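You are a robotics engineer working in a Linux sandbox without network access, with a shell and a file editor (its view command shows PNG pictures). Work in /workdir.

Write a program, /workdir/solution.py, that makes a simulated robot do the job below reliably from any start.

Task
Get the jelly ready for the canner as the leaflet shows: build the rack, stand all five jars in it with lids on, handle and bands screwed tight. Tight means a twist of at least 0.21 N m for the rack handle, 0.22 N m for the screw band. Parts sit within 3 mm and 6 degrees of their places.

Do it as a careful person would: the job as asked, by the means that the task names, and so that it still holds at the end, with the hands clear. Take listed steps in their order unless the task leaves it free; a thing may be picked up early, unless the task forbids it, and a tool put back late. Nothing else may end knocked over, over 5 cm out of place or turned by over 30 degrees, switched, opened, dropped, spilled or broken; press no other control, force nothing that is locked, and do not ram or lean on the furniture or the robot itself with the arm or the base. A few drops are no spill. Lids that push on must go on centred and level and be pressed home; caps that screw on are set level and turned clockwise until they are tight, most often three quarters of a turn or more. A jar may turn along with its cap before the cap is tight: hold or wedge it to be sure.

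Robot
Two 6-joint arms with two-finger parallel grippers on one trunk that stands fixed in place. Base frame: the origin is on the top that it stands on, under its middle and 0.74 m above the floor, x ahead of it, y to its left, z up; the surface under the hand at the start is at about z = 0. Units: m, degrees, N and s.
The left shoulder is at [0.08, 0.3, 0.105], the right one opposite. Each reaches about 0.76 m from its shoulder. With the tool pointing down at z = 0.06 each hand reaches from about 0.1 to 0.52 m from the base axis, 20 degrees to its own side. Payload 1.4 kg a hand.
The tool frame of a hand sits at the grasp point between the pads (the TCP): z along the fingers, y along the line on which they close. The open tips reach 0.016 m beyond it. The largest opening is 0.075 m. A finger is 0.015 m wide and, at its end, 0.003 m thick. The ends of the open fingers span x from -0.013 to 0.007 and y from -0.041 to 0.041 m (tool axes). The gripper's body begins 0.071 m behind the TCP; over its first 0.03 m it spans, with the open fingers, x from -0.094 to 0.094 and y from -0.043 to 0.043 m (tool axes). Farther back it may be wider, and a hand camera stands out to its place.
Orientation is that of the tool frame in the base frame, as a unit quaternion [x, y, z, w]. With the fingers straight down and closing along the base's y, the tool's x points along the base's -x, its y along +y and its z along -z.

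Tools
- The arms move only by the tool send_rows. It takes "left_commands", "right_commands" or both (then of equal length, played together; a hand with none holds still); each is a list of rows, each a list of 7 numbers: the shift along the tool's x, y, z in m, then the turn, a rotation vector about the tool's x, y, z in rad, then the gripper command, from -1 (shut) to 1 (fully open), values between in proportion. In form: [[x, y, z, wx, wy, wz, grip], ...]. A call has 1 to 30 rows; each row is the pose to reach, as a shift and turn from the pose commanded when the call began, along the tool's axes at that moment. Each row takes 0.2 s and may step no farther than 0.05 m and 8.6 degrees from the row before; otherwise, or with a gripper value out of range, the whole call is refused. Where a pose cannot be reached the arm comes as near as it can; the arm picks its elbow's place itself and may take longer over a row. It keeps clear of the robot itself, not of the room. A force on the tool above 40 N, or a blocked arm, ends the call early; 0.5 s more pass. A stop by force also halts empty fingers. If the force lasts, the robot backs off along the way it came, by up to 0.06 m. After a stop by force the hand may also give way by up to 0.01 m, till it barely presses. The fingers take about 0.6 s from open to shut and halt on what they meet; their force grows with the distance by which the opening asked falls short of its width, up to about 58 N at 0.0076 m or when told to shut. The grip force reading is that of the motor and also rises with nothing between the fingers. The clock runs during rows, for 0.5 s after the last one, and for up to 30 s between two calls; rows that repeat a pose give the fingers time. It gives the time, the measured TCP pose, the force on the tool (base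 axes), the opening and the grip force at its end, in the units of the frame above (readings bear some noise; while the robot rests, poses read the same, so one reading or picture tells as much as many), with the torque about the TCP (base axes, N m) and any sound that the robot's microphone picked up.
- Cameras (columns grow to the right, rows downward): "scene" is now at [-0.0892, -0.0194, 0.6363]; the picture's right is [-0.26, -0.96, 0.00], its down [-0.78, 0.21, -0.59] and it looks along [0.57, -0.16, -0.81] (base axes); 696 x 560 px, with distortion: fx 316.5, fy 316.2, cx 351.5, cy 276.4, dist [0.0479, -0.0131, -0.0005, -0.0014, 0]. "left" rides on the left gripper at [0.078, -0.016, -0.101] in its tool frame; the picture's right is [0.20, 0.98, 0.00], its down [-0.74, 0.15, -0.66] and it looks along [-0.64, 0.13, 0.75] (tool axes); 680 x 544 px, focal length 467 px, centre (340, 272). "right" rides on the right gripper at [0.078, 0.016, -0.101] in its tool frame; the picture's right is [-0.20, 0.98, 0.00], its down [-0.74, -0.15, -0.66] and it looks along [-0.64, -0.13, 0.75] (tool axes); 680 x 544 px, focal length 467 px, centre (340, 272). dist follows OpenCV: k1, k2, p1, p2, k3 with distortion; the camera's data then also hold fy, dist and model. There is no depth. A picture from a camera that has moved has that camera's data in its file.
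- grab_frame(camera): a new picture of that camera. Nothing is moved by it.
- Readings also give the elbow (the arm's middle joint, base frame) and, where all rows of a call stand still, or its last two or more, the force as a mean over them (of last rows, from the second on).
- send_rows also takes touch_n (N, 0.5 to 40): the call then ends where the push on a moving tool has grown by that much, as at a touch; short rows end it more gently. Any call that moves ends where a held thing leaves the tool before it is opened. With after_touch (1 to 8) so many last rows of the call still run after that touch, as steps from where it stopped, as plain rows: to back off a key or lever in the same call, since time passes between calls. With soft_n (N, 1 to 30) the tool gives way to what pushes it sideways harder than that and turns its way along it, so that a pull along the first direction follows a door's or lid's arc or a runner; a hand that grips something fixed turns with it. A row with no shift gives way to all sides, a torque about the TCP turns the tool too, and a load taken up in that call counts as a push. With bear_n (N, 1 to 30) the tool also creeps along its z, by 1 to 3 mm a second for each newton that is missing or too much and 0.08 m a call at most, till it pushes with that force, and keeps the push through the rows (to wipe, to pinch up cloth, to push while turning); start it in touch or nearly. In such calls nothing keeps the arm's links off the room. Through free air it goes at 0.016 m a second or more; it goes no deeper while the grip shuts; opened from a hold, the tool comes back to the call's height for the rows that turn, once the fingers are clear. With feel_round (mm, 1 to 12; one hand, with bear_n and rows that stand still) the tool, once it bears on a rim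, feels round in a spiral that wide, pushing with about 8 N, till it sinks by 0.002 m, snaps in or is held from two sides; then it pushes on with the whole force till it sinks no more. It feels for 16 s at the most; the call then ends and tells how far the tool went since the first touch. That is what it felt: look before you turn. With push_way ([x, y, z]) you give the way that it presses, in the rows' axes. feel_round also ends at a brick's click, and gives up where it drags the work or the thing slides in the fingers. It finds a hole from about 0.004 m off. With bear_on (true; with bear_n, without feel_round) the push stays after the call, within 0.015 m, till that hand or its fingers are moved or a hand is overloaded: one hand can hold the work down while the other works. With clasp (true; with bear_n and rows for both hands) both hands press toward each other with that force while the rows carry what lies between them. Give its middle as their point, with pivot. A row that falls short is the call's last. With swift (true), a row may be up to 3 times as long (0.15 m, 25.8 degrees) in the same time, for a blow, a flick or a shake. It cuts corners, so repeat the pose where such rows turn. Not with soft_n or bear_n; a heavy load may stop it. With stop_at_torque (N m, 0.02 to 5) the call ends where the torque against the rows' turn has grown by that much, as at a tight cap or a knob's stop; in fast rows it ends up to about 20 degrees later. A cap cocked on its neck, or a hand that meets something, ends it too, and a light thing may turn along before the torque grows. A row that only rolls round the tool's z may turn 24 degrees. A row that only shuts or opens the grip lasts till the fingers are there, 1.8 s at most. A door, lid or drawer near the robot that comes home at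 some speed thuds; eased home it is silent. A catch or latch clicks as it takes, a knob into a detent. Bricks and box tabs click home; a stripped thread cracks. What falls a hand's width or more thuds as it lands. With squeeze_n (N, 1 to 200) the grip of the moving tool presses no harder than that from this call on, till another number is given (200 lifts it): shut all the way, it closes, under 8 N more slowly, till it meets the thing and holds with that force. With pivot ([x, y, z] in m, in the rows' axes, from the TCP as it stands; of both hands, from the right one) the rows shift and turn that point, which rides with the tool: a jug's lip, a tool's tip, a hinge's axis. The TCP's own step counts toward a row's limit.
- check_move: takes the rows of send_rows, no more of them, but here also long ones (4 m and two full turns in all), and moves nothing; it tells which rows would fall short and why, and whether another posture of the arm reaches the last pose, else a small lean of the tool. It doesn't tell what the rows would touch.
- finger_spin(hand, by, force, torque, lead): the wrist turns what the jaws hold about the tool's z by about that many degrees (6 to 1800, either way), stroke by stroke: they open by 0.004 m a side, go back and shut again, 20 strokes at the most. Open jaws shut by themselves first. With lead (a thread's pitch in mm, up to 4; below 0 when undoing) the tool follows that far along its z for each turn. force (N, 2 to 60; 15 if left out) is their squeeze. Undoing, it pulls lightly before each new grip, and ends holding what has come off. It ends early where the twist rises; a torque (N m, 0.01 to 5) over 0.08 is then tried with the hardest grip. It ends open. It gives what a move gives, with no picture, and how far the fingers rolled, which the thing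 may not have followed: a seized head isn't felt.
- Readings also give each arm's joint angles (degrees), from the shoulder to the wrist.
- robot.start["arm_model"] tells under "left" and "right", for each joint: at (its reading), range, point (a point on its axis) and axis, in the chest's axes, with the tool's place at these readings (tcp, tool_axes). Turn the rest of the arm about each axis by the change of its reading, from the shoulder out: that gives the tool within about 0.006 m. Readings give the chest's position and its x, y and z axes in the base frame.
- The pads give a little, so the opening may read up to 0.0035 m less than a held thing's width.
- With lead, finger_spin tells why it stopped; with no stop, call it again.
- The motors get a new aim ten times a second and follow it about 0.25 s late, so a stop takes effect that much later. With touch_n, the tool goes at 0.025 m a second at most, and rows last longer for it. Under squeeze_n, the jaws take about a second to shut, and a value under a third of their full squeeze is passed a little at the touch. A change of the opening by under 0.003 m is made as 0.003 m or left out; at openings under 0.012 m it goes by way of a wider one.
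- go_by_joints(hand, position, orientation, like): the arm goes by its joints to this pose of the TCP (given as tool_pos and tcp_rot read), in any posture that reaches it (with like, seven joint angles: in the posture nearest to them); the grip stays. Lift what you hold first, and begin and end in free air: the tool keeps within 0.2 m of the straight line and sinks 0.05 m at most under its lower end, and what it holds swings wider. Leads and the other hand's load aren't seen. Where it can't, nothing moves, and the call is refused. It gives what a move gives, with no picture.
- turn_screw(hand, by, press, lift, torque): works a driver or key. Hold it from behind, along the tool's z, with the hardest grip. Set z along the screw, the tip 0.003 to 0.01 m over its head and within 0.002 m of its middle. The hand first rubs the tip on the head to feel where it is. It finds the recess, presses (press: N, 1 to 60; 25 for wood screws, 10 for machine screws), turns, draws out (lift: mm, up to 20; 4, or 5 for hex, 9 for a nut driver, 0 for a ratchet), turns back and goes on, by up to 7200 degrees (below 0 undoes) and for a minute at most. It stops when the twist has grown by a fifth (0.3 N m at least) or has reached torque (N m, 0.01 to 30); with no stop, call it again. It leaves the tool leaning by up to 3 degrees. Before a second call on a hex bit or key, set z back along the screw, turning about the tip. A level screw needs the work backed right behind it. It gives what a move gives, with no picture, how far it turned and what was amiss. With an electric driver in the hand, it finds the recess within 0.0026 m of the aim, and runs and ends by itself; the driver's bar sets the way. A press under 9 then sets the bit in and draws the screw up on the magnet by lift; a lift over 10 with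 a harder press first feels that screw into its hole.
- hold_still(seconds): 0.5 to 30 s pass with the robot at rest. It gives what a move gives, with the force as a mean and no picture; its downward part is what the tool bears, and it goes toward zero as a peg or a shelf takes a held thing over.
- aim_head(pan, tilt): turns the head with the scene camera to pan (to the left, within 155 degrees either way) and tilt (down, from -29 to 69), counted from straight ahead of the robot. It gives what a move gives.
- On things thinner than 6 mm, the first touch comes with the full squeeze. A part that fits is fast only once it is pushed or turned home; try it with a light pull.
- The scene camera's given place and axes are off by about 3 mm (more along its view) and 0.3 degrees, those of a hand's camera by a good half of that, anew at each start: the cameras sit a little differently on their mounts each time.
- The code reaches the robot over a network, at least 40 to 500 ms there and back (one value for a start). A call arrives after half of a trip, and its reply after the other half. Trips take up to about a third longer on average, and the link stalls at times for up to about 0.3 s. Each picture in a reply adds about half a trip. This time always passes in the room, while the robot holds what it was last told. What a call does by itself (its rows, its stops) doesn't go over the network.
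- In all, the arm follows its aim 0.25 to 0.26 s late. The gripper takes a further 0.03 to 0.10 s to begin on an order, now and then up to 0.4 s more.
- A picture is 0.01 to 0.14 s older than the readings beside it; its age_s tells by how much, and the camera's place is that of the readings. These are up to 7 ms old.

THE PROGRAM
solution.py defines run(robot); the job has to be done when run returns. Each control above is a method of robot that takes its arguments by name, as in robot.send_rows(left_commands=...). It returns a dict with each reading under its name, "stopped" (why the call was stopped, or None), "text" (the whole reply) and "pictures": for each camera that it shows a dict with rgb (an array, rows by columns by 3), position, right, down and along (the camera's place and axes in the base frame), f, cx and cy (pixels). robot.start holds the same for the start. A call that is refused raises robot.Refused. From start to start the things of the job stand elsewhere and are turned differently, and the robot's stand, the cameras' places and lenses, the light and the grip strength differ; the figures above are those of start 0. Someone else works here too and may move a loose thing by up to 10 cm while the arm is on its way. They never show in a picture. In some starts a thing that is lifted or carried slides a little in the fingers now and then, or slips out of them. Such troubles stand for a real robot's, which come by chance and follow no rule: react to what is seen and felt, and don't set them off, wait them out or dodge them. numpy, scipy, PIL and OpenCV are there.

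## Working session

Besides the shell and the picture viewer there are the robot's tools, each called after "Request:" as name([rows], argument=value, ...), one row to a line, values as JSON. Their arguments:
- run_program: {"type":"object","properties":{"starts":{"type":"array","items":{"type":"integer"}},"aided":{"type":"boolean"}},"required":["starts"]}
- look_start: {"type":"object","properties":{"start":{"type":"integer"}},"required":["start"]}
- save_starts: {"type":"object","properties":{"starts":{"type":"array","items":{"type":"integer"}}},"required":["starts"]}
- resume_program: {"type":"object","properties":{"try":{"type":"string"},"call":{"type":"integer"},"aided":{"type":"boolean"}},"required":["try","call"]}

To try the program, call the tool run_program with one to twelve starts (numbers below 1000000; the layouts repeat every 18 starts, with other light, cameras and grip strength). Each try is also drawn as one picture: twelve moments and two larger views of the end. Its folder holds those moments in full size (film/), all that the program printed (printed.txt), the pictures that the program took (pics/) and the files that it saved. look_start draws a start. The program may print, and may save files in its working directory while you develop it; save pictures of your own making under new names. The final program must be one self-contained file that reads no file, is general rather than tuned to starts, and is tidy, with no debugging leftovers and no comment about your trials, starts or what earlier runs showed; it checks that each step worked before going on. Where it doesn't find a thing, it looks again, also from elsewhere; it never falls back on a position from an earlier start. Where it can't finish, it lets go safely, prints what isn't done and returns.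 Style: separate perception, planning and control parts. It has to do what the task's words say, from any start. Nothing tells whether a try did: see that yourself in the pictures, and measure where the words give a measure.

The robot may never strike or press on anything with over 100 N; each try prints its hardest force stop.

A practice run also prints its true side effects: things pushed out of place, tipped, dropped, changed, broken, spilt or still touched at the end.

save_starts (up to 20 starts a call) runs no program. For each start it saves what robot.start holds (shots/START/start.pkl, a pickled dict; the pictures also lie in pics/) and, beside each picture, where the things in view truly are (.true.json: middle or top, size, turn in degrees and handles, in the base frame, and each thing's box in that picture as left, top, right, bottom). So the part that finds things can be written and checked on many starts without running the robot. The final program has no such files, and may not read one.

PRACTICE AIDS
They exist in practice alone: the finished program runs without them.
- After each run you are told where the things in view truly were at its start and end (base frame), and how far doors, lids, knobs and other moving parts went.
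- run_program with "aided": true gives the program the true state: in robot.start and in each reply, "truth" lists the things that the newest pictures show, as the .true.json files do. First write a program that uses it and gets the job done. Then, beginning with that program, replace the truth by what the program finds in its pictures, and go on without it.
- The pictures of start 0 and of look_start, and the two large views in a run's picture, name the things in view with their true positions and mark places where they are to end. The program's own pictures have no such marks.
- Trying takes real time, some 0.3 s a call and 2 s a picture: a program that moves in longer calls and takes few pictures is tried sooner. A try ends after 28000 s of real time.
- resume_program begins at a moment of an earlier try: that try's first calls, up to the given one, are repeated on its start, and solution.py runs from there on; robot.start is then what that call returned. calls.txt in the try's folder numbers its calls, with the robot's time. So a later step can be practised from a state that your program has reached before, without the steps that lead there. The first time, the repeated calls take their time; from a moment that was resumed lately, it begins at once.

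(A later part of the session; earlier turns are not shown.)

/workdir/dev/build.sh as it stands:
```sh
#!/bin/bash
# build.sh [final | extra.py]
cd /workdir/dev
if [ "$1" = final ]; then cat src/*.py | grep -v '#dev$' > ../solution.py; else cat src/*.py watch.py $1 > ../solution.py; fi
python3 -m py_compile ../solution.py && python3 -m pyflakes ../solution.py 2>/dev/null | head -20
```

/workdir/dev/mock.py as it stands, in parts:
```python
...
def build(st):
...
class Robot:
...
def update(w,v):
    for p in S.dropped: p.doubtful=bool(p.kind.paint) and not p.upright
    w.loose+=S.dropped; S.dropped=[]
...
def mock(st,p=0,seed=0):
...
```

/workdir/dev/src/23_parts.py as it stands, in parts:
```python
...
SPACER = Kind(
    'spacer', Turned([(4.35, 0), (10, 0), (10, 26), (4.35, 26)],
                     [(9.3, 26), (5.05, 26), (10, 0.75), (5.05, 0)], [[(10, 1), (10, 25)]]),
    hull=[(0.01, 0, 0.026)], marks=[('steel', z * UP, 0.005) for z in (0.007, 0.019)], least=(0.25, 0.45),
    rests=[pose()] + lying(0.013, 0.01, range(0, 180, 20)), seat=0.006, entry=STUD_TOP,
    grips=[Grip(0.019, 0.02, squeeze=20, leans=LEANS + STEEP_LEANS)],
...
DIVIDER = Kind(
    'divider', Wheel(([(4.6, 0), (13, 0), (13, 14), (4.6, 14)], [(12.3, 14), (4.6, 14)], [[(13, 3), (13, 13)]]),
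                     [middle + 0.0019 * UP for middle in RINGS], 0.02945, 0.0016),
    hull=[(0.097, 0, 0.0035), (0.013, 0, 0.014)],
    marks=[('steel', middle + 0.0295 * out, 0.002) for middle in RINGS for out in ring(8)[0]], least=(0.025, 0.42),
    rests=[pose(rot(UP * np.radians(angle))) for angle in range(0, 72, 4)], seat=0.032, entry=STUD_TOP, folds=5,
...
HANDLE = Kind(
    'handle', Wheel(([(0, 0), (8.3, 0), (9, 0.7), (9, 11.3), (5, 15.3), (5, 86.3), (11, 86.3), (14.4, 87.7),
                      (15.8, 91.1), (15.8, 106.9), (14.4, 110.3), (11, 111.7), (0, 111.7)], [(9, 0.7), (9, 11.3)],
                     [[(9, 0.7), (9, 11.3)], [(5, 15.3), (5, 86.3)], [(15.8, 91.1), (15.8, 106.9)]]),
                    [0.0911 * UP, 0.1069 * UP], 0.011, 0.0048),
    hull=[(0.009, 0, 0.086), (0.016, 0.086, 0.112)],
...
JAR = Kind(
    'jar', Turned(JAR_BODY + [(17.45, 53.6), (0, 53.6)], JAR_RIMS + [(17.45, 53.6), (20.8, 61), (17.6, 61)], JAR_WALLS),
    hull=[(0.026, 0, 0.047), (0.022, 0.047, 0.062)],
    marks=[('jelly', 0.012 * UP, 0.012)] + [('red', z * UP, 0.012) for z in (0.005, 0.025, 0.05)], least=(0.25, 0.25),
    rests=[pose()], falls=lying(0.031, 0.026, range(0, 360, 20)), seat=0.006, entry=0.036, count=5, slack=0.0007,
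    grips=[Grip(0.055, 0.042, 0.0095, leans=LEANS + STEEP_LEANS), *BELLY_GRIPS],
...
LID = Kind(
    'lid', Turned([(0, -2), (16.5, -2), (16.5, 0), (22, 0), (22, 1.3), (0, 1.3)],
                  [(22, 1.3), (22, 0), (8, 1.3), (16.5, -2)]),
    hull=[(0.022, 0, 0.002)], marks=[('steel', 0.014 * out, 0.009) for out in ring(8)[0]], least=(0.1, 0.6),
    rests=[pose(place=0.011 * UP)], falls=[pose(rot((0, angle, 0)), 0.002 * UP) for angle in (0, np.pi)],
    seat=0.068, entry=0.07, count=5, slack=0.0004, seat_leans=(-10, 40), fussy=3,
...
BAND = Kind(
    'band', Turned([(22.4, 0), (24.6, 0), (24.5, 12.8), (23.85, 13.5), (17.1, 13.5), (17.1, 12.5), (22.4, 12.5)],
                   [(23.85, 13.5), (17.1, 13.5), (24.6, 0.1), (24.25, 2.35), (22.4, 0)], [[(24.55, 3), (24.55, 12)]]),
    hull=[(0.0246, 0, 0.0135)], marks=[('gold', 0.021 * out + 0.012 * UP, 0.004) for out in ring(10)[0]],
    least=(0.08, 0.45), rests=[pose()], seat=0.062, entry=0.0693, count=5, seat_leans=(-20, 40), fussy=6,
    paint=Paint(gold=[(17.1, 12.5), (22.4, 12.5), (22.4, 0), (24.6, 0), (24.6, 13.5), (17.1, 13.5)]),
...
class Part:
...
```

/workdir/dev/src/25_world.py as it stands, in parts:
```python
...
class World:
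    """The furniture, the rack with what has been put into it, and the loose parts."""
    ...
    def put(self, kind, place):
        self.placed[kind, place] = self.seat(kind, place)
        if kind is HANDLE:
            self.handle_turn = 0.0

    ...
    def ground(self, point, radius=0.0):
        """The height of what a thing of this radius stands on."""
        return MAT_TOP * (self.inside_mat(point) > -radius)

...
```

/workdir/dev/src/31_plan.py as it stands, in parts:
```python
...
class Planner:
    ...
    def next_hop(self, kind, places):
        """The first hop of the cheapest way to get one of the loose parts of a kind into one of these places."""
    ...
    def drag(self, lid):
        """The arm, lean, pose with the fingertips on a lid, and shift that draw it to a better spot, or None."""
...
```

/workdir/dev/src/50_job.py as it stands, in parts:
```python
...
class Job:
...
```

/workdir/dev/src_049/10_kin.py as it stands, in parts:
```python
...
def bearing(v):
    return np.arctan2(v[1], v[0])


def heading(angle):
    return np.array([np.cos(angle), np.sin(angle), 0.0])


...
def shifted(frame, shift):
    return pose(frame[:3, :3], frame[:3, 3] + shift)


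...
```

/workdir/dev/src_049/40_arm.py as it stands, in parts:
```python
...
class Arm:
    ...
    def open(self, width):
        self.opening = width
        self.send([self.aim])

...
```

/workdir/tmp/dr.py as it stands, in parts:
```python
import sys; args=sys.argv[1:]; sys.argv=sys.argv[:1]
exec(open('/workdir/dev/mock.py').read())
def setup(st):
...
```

View /workdir/tmp/o.png

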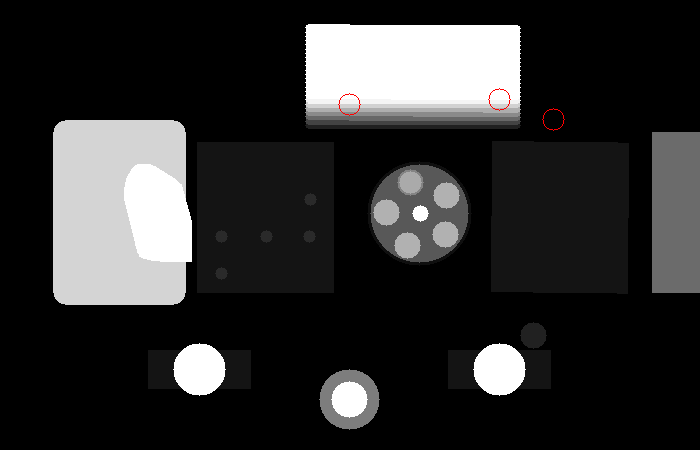

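```bash
cd /workdir; dev/build.sh; (timeout 550 python3 dev/mock.py 0.04 0 2 2>&1 | tail -15 | cut -c1-220 & LIDS=1 timeout 550 python3 dev/mock.py 0 0 2 > tmp/m2.txt 2>&1; wait; tail -15 tmp/m2.txt | cut -c1-220); dev/build.sh final; python3 dev/lint.py
```

```text
Setback: the handle has slipped.
Setback: the lid has slipped.
Setback: the lid has slipped.
Setback: the sealed jar has slipped.
The rack is built and all five jars are sealed.
0  sp:r10>(1) di:r0>(1) ha:rs-60^(10) ha:r10>(0) <dropin handle> !!the handle has slipped @see_cargo<aim_at<offer<put_in!! exam6 ha:r15>(0)[r170] ja:l40>(2) ja:r30>(2) ja:r40>(2) ja:r40>(4) ja:l10^(3) ja:r0>(0) li:r0>(0)
The rack is built and all five jars are sealed.
2  sp:r0>(1) di:r0>(1) ha:r20>(0)[r150] ja:l-10>(1) ja:r40>(2) ja:l-20>(2) ja:l10^(3) ja:r0>(0) ja:l10^(3) ja:r0>(0) li:r10>(0) li:l-10>(1) li:r20>(2) li:r40>(6) li:l0^(3) li:r10>(0) ba:r0>(0)[r90]{r0} ba:r0>(1)[r90]{r-1
Setback: the lid is not where it was.
Setback: no lid is within reach.
Setback: the lid is not where it was.
Setback: the lid is not where it was.
Setback: the lid is not where it was.
Setback: the lid is not where it was.
Setback: no lid is within reach.
Setback: no lid is within reach.
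Setback: no lid is within reach.
Setback: no lid is within reach.
Setback: no lid is within reach.
Setback: no lid is within reach.
Setback: no lid is within reach.
Not done: 1 lid(s) not in the rack; 5 band(s) not in the rack.
2  li:r10>(0) <drop lid r85 b-164 up> !!the lid has slipped @see_cargo<aim_at<offer<put_in!! li:r0>(3) !!the lid is not where it was @take<install<attempt!! li:l-10>(1) li:l-10>(2) <drop lid r85 b52 up> !!the lid has sli
unused globals []
unused local outline {'_eye'}
long lines []
```

```bash
cd /workdir; cat dev/mock.py | cut -c1-260; grep -E "^[0-9]" tmp/m2.txt | cut -c1-2500
```

```text
"""Control-flow test: an ideal robot, perception stubbed by the planner's own world."""
import sys; __name__='x'; sys.modules['x']=sys.modules['__main__']; exec(open('/workdir/dev/sv1.py').read())
import traceback
def build(st):
    w,d,v=surveyed(st); w.rack=pose(rot(UP*np.radians([t for t in LAY[st] if 'plate' in t['name']][0]['yaw']+90)),w.rack[:3,3]*(1,1,0))
    for kind in (SPACER,BAND,LID):
        for t in LAY[st]:
            if NM[kind.name] in t['name']:
                c=np.array(t['centre']); 
                if kind is SPACER:
                    w.loose=[p for p in w.loose if p.kind is not SPACER]
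                    w.loose.append(Part(kind,shifted(pose() if t['tilt']<45 else lying(.013,.01,[t['yaw']+90])[0],c*(1,1,0)+w.ground(c)*UP)))
                elif all(distance(c,p.middle)>.03 for p in w.loose if p.kind is kind) and sum(p.kind is kind for p in w.loose)<5: w.loose.append(Part(kind,pose(place=c*(1,1,0)+w.ground(c,.02)*UP)))
    for p in w.loose:
        if p.kind is LID: p.frame=pose(place=p.frame[:3,3]*(1,1,0)+.019*UP)
        elif p.upright and abs(w.inside_mat(p.frame[:3,3]))>.03 and p.kind is not SPACER: p.frame=pose(rot(UP*bearing(p.frame[:3,0])),p.frame[:3,3]*(1,1,0)+w.ground(p.frame[:3,3])*UP)
    return w
STAND_TILT*=0; FRICTION*=0; FLEX*=0; BACKLASH*=0; STIFFNESS*=1e6
class Robot:
    class Refused(Exception): pass
    def __init__(s):
        s.q={side:np.radians([0,25,-14.5,-10.3,0,0]) for side in SIDES}; s.t=0; s.start=s.reply(); s.start['head pan, tilt']=(0,50); s.grip={side:1 for side in SIDES}
    def reply(s):
        r={'stopped':None,'t':s.t,'text':''}
        for side,q in s.q.items():
            T=forward(side,q); a=np.degrees(q*((-1,1,1,1,-1,-1) if side=='left' else 1))+(0,0,90,90,90,0)
            r.update({side+'_joint angles':np.insert(a,2,0),side+'_tool_pos':T[:3,3],side+'_tcp_rot':Rotation.from_matrix(T[:3,:3]).as_quat(),side+'_gripper_width':(getattr(s,'grip',{}).get(side,1)+1)/2*.075 or .04,side+'_wrist_force':(0,0,0),side+'_torque':(0
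        return r
    def send_rows(s,left_commands=None,right_commands=None,**k):
        side,rows=('left',left_commands) if left_commands else ('right',right_commands)
        assert 1<=len(rows)<=30; last=np.eye(4)
        for row in rows:
            F=nudge(np.array(row)); g=gap(last,F); assert np.linalg.norm(g[:3])<=.05 and np.linalg.norm(g[3:])<=np.radians(8.6); last=F
        q=solve_joints(side,forward(side,s.q[side])@last); assert q is not None
        s.q[side]=q; s.grip[side]=rows[-1][6]; s.t+=.2*len(rows)+.9; return s.reply()
    def go_by_joints(s,**k): s.t+=1; return s.reply()
    def aim_head(s,**k): s.t+=1; return s.reply()
class FakeView:
    def hide(s,*a): pass
    eye=np.zeros(3)
S=types.SimpleNamespace(out='',twist=0,rng=None,dropped=[],p=0,slipped=set(),strokes=0,cpu=0)
def note(*words,**kw):
    if words[0]=='HOP':
        v=kw['hop']; S.out+=' %s:%s%d%s(%.0f)'%(words[1][:2],v.side[0]+'s'*v.part.kind.grips.index(v.grip),v.lean,'>' if v.spot.place is not None else '^' if v.spot.frame[2,2]>.7 else '_',v.cost)
    if words[0] in ('DRAG','TURN OVER'): S.out+=' '+words[0]+words[1][0]
    if words[0]=='TURNING': S.out+='[%s%.0f]'%(words[1][0],kw['deg'])
    if words[0]=='LIFT': S.out+='{%s%d}'%(words[1][0],kw['lean'])
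    if words[0]=='SETBACK': S.out+=' !!'+words[1]+' @'+'<'.join(f.name for f in traceback.extract_tb(sys.exc_info()[2])[::-1][:4])+'!!'
    if words[0]=='stroke': S.strokes+=1
def look(s): s.link.robot.t+=.8; return FakeView()
Hand.look=look; Job.head_view=lambda s,*a: FakeView(); Job.find_table=lambda s:None; Job.calibrate=lambda s:None
World.follow_shifts=lambda s,v:None
def update(w,v):
    for p in S.dropped: p.doubtful=bool(p.kind.paint) and not p.upright
    w.loose+=S.dropped; S.dropped=[]
real_update=World.update
def holds(h,grip): return h.side not in S.slipped
Hand.holds=holds
_go=Hand.go
def go(h,*a):
    _go(h,*a)
    if os.environ.get('LIDS') and h.cargo and h.cargo.kind is LID and h.side not in S.slipped and sys._getframe(1).f_code.co_name=='aim_at' and S.rng.random()<.35:
        w=h.world; S.slipped.add(h.side); h.move(backed(h.tool,0,.01)); r=S.rng.choice([.085,.095,.127,.14,.17]); a=(S.rng.integers(5)+.5)*.4*np.pi+(r>.12)*S.rng.uniform(-.6,.6)
        pt=apply(w.rack,r*heading(a)); pt[2]=.006 if r<.1 else w.ground(pt); R=LID.falls[S.rng.integers(2)]
        if r>.12 and Room(w.columns()).clearance(pt,MAT_TOP)<.02: pt=apply(w.rack,.095*heading(.2*np.pi))+.006*UP
        S.dropped.append(Part(LID,shifted(R,pt))); S.out+=' <drop lid r%.0f b%.0f %s>'%(r*1e3,np.degrees(bearing(pt-w.rack[:3,3])),'up' if R[2,2]>.7 else 'flip'); S.fake=True
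    if h.cargo and h.side not in S.slipped and S.rng.random()<S.p:
        w=h.world; k=h.cargo.kind; rests=list(k.rests)+list(k.falls); room=Room(w.columns())
        pts=S.job.planner.free_points(room,max(k.hull[0][0],.03),14); pt=pts[S.rng.integers(len(pts))]
        R=rests[S.rng.integers(len(rests))] if k is not LID else k.falls[0]
        S.slipped.add(h.side)
        if any(distance((w.rack@w.seat(k,p))[:3,3],h.carried[:3,3])<.03 for p in w.open_places(k)): 
            S.out+=' <dropin %s>'%k.name
            if k.paint: S.dropped.append(Part(k,min((w.rack@w.seat(k,p) for p in w.open_places(k)),key=lambda f:distance(f[:3,3],h.carried[:3,3]))))
            return
        S.dropped.append(Part(k,shifted(R,pt))); S.out+=' <drop %s %s>'%(k.name,'up' if R[2,2]>.7 else 'flip' if R[2,2]<-.7 else 'lie')
Hand.go=go
_rec=Job.recover
def recover(j):
    try: _rec(j)
    finally: S.slipped-={s for s in SIDES if j.hands[s].cargo is None}
Job.recover=recover
locate=lambda v,w,p,s:None if p.kind is LID and os.environ.get('LIDS') and w.place_under(p) is not None else p.frame
locate_in_hand=lambda v,t,c,g:c.frame
locate_rack=lambda v,w,wide=False:w.rack
locate_carried=lambda v,c,p:p.frame
Hand.better_entry=lambda h,e:None
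def locate_racked(v,w,shape,frame,place):
    return frame
fit_outline=lambda v,shape,guesses,*a:(guesses[0],.7)
hangs_on=lambda *a:True
shows_jelly=lambda *a:False
def find_fallen(views,w,kind,middle):
    S.out+=' exam%d'%len(views)
    for p in S.dropped:
        if p.kind is kind and distance(p.middle,middle)<.15: S.dropped.remove(p); p.sure=True; return p
    for p in w.loose:
        if p.kind is kind and p.doubtful and distance(p.middle,middle)<.01 and abs(p.frame[2,3]-.02)>1e-6: return Part(kind,p.frame,True)
def twist_about(h,frame):
    f=sys._getframe(1).f_code.co_name
    if f=='stroke': return .5*(h.world.handle_turn>np.radians(1400) and (HANDLE,0) not in h.world.tight)
    if f=='wring' or f=='<listcomp>': S.twist+=.1; return S.twist
    return 0
Arm.twist_about=twist_about
_route=Mover.route
def route(m,a,b,room):
    t=time.time(); r=_route(m,a,b,room)
    if time.time()-t>8: S.out+='(slow %.0fs)'%(time.time()-t)
    if r: S.len+=sum(span(a,b) for a,b in zip(r,r[1:])); S.legs+=len(r)-1; S.n+=1; S.cpu+=time.time()-t; S.worst=max(S.worst,len(r)-1)
    if r is None:
        S.nr=getattr(S,'nr',0)+1; h=S.job.hands[m.side]
        pickle.dump((m.side,a,b,room.tops,None if room.bodies is None else room.bodies.data,h.grip.width if h.cargo else h.opening,h.cargo and (h.cargo.kind.name,h.cargo.frame)),open(f'/workdir/tmp/nr_{S.st}_{S.nr}.pkl','wb')); S.out+=f'(nr_{S.st}_{S.nr})'
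    return r
Mover.route=route
_lower=Arm.lower
def lower(h,point,height,**k):
    f=sys._getframe(1).f_code.co_name
    return _lower(h,point,height+(.008 if f=='set_down' else .008 if h.cargo and h.cargo.kind is HANDLE else .004 if not h.cargo or h.cargo.kind is LID else 0),**k)
Arm.lower=lower
def mock(st,p=0,seed=0):
    robot=Robot(); job=Job(robot); World.update=real_update; w=build(st); World.update=update; job.world.__dict__.update(w.__dict__); S.job=job; S.st=st; S.nr=0; S.len=S.legs=S.n=S.cpu=S.worst=0
    for k in (LID,BAND,JAR):
        while job.world.missing(k): job.world.loose.append(Part(k,shifted(k.rests[0],job.planner.free_points(Room(job.world.columns()),.03,9)[-1])))
    S.out=''; S.rng=np.random.default_rng(seed+st); S.p=p; S.dropped=[]; S.slipped=set(); t=time.time()
    if os.environ.get('LIDS'):
        w=job.world; w.loose=[p for p in w.loose if p.kind in (LID,BAND)]
        for k in (SPACER,DIVIDER,HANDLE): w.put(k,0)
        w.tight.add((HANDLE,0)); [w.put(JAR,k) for k in range(5)]; job.steps_left=lambda: [(job.install,LID)]*bool(w.open_places(LID))
    try: job.attempt(job.work); job.finish()
    except Exception: traceback.print_exc()
    print(st,S.out,'| sim %.0f cpu %.0f routes %d legs %d worst %d len %.1f cpu %.0f'%(robot.t,time.time()-t,S.n,S.legs,S.worst,S.len,S.cpu),flush=True)
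if len(sys.argv)>2:
    for st in map(int,sys.argv[2:]): mock(st,float(sys.argv[1]))
0  li:r0>(0) li:r10>(0) <drop lid r85 b134 flip> !!the lid has slipped @see_cargo<aim_at<offer<put_in!! li:r0>(3) !!the lid is not where it was @take<install<attempt!! li:r-10>(2) li:r30>(3) li:l30>(4) exam5 DRAGr exam5 TURN OVERl li:l0^(4) li:r0>(1) <drop lid r170 b137 flip> !!the lid has slipped @see_cargo<aim_at<offer<put_in!! li:r20>(6) !!the lid is not where it was @take<install<attempt!! exam5 TURN OVERl li:l0^(5) li:r10>(2) <drop lid r85 b-10 up> !!the lid has slipped @see_cargo<aim_at<offer<put_in!! li:r0>(7) !!the lid is not where it was @take<install<attempt!! exam6 DRAGr exam7 li:r-10>(4) | sim 910 cpu 41 routes 104 legs 146 worst 3 len 58.3 cpu 16
2  li:r10>(0) <drop lid r85 b-164 up> !!the lid has slipped @see_cargo<aim_at<offer<put_in!! li:r0>(3) !!the lid is not where it was @take<install<attempt!! li:l-10>(1) li:l-10>(2) <drop lid r85 b52 up> !!the lid has slipped @see_cargo<aim_at<offer<put_in!! li:r-10>(4) !!the lid is not where it was @take<install<attempt!! li:r20>(2) li:l-10>(3) <drop lid r140 b-80 flip> !!the lid has slipped @see_cargo<aim_at<offer<put_in!! li:r10>(4) !!the lid is not where it was @take<install<attempt!! exam5 exam6 exam7 DRAGl exam5 li:r20>(3) TURN OVERl li:r0>(2) <drop lid r127 b-163 up> !!the lid has slipped @see_cargo<aim_at<offer<put_in!! li:r10>(5) !!the lid is not where it was @take<install<attempt!! li:r-10>(6) !!no lid is within reach @install<attempt!! exam7 li:r0>(6) !!the lid is not where it was @take<install<attempt!! li:r-10>(6) !!the lid is not where it was @take<install<attempt!! li:r20>(6) !!the lid is not where it was @take<install<attempt!! li:r10>(7) !!the lid is not where it was @take<install<attempt!! !!no lid is within reach @install<attempt!!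 exam7 !!no lid is within reach @install<attempt!! exam7 !!no lid is within reach @install<attempt!! exam7 !!no lid is within reach @install<attempt!! exam7 !!no lid is within reach @install<attempt!! exam7 !!no lid is within reach @install<attempt!! exam7 !!no lid is within reach @install<attempt!! | sim 2117 cpu 60 routes 367 legs 423 worst 4 len 160.1 cpu 26
```

```bash
cd /workdir; cat > tmp/t7.py <<'EOF'
import sys; args=sys.argv[1:]; sys.argv=sys.argv[:1]
exec(open('/workdir/dev/mock.py').read())
for st in map(int,args):
    robot=Robot(); job=Job(robot); World.update=real_update; w=build(st); job.world.__dict__.update(w.__dict__); w=job.world
    w.loose=[p for p in w.loose if p.kind in (BAND,)]; w.upset.add(LID)
    for k in (SPACER,DIVIDER,HANDLE): w.put(k,0)
    w.tight.add((HANDLE,0)); [w.put(JAR,k) for k in range(5)]; [w.put(LID,k) for k in range(4)]
    w.pucks=[p.frame[:3,3] for p in build(st).loose if p.kind is LID]
    print(st,w.rack[:3,3])
    for r in (.127,.15):
        out=''
        for b in range(-165,180,30):
            pt=w.rack[:3,3]*(1,1,0)+r*heading(np.radians(b)); pt[2]=w.ground(pt); p=Part(LID,shifted(LID.falls[0],pt),True); w.loose.append(p)
            pl=job.planner; hop=pl.next_hop(LID,[4]); d=None if hop else pl.drag(p)
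            out+=' %d:%s'%(b,'H%.0f'%hop.cost if hop else 'D' if d else '--'); w.loose.remove(p)
        print(r,out,flush=True)
EOF
(timeout 500 python3 tmp/t7.py 2 > tmp/a.txt 2>&1 & timeout 500 python3 tmp/t7.py 3; wait; cat tmp/a.txt) | cut -c1-220
```

```text
3 [0.368 0.187 0.   ]
0.127  -165:H3 -135:H3 -105:H3 -75:H3 -45:H7 -15:-- 15:D 45:H3 75:H7 105:H7 135:H3 165:H6
0.15  -165:H1 -135:H1 -105:H1 -75:H1 -45:H1 -15:D 15:D 45:H1 75:H1 105:H1 135:H1 165:H1
2 [ 0.348 -0.125  0.   ]
0.127  -165:H6 -135:H3 -105:H4 -75:H4 -45:H3 -15:D 15:H8 45:H7 75:H3 105:H3 135:H3 165:H3
0.15  -165:H1 -135:H1 -105:D -75:D -45:H1 -15:H3 15:H5 45:H3 75:H8 105:H8 135:H1 165:H1
```

```bash
cd /workdir; python3 - <<'EOF'
s=open('tmp/t7.py').read()
s=s.replace("for r in (.127,.15):","for r in (.085,.095):").replace("for b in range(-165,180,30):","for b in np.degrees(bearing(w.rack[:3,0]))+np.arange(36,360,72):").replace("pt[2]=w.ground(pt)","pt[2]=.006")
open('tmp/t8.py','w').write(s)
EOF
(timeout 500 python3 tmp/t8.py 2 0 4 > tmp/a.txt 2>&1 & timeout 500 python3 tmp/t8.py 3 1 5; wait; cat tmp/a.txt) | cut -c1-220
```

```text
3 [0.368 0.187 0.   ]
0.085  29:D 101:D 173:D 245:D 317:D
0.095  29:D 101:D 173:D 245:D 317:D
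1 [0.378 0.18  0.   ]
0.085  -35:-- 37:D 109:D 181:D 253:D
0.095  -35:-- 37:D 109:D 181:D 253:D
5 [0.358 0.162 0.   ]
0.085  42:D 114:D 186:D 258:D 330:--
0.095  42:D 114:D 186:D 258:D 330:--
2 [ 0.348 -0.125  0.   ]
0.085  124:D 196:D 268:D 340:D 412:--
0.095  124:D 196:D 268:D 340:D 412:--
0 [ 0.323 -0.195  0.   ]
0.085  134:D 206:D 278:D 350:D 422:D
0.095  134:D 206:D 278:D 350:D 422:D
4 [ 0.353 -0.133  0.   ]
0.085  36:-- 108:D 180:D 252:D 324:D
0.095  36:-- 108:D 180:D 252:D 324:D
```

```bash
cd /workdir; rm -rf dev/src_050; cp -r dev/src dev/src_050; dev/build.sh inject.py; wc -l solution.py
```

```text
3408 solution.py
```

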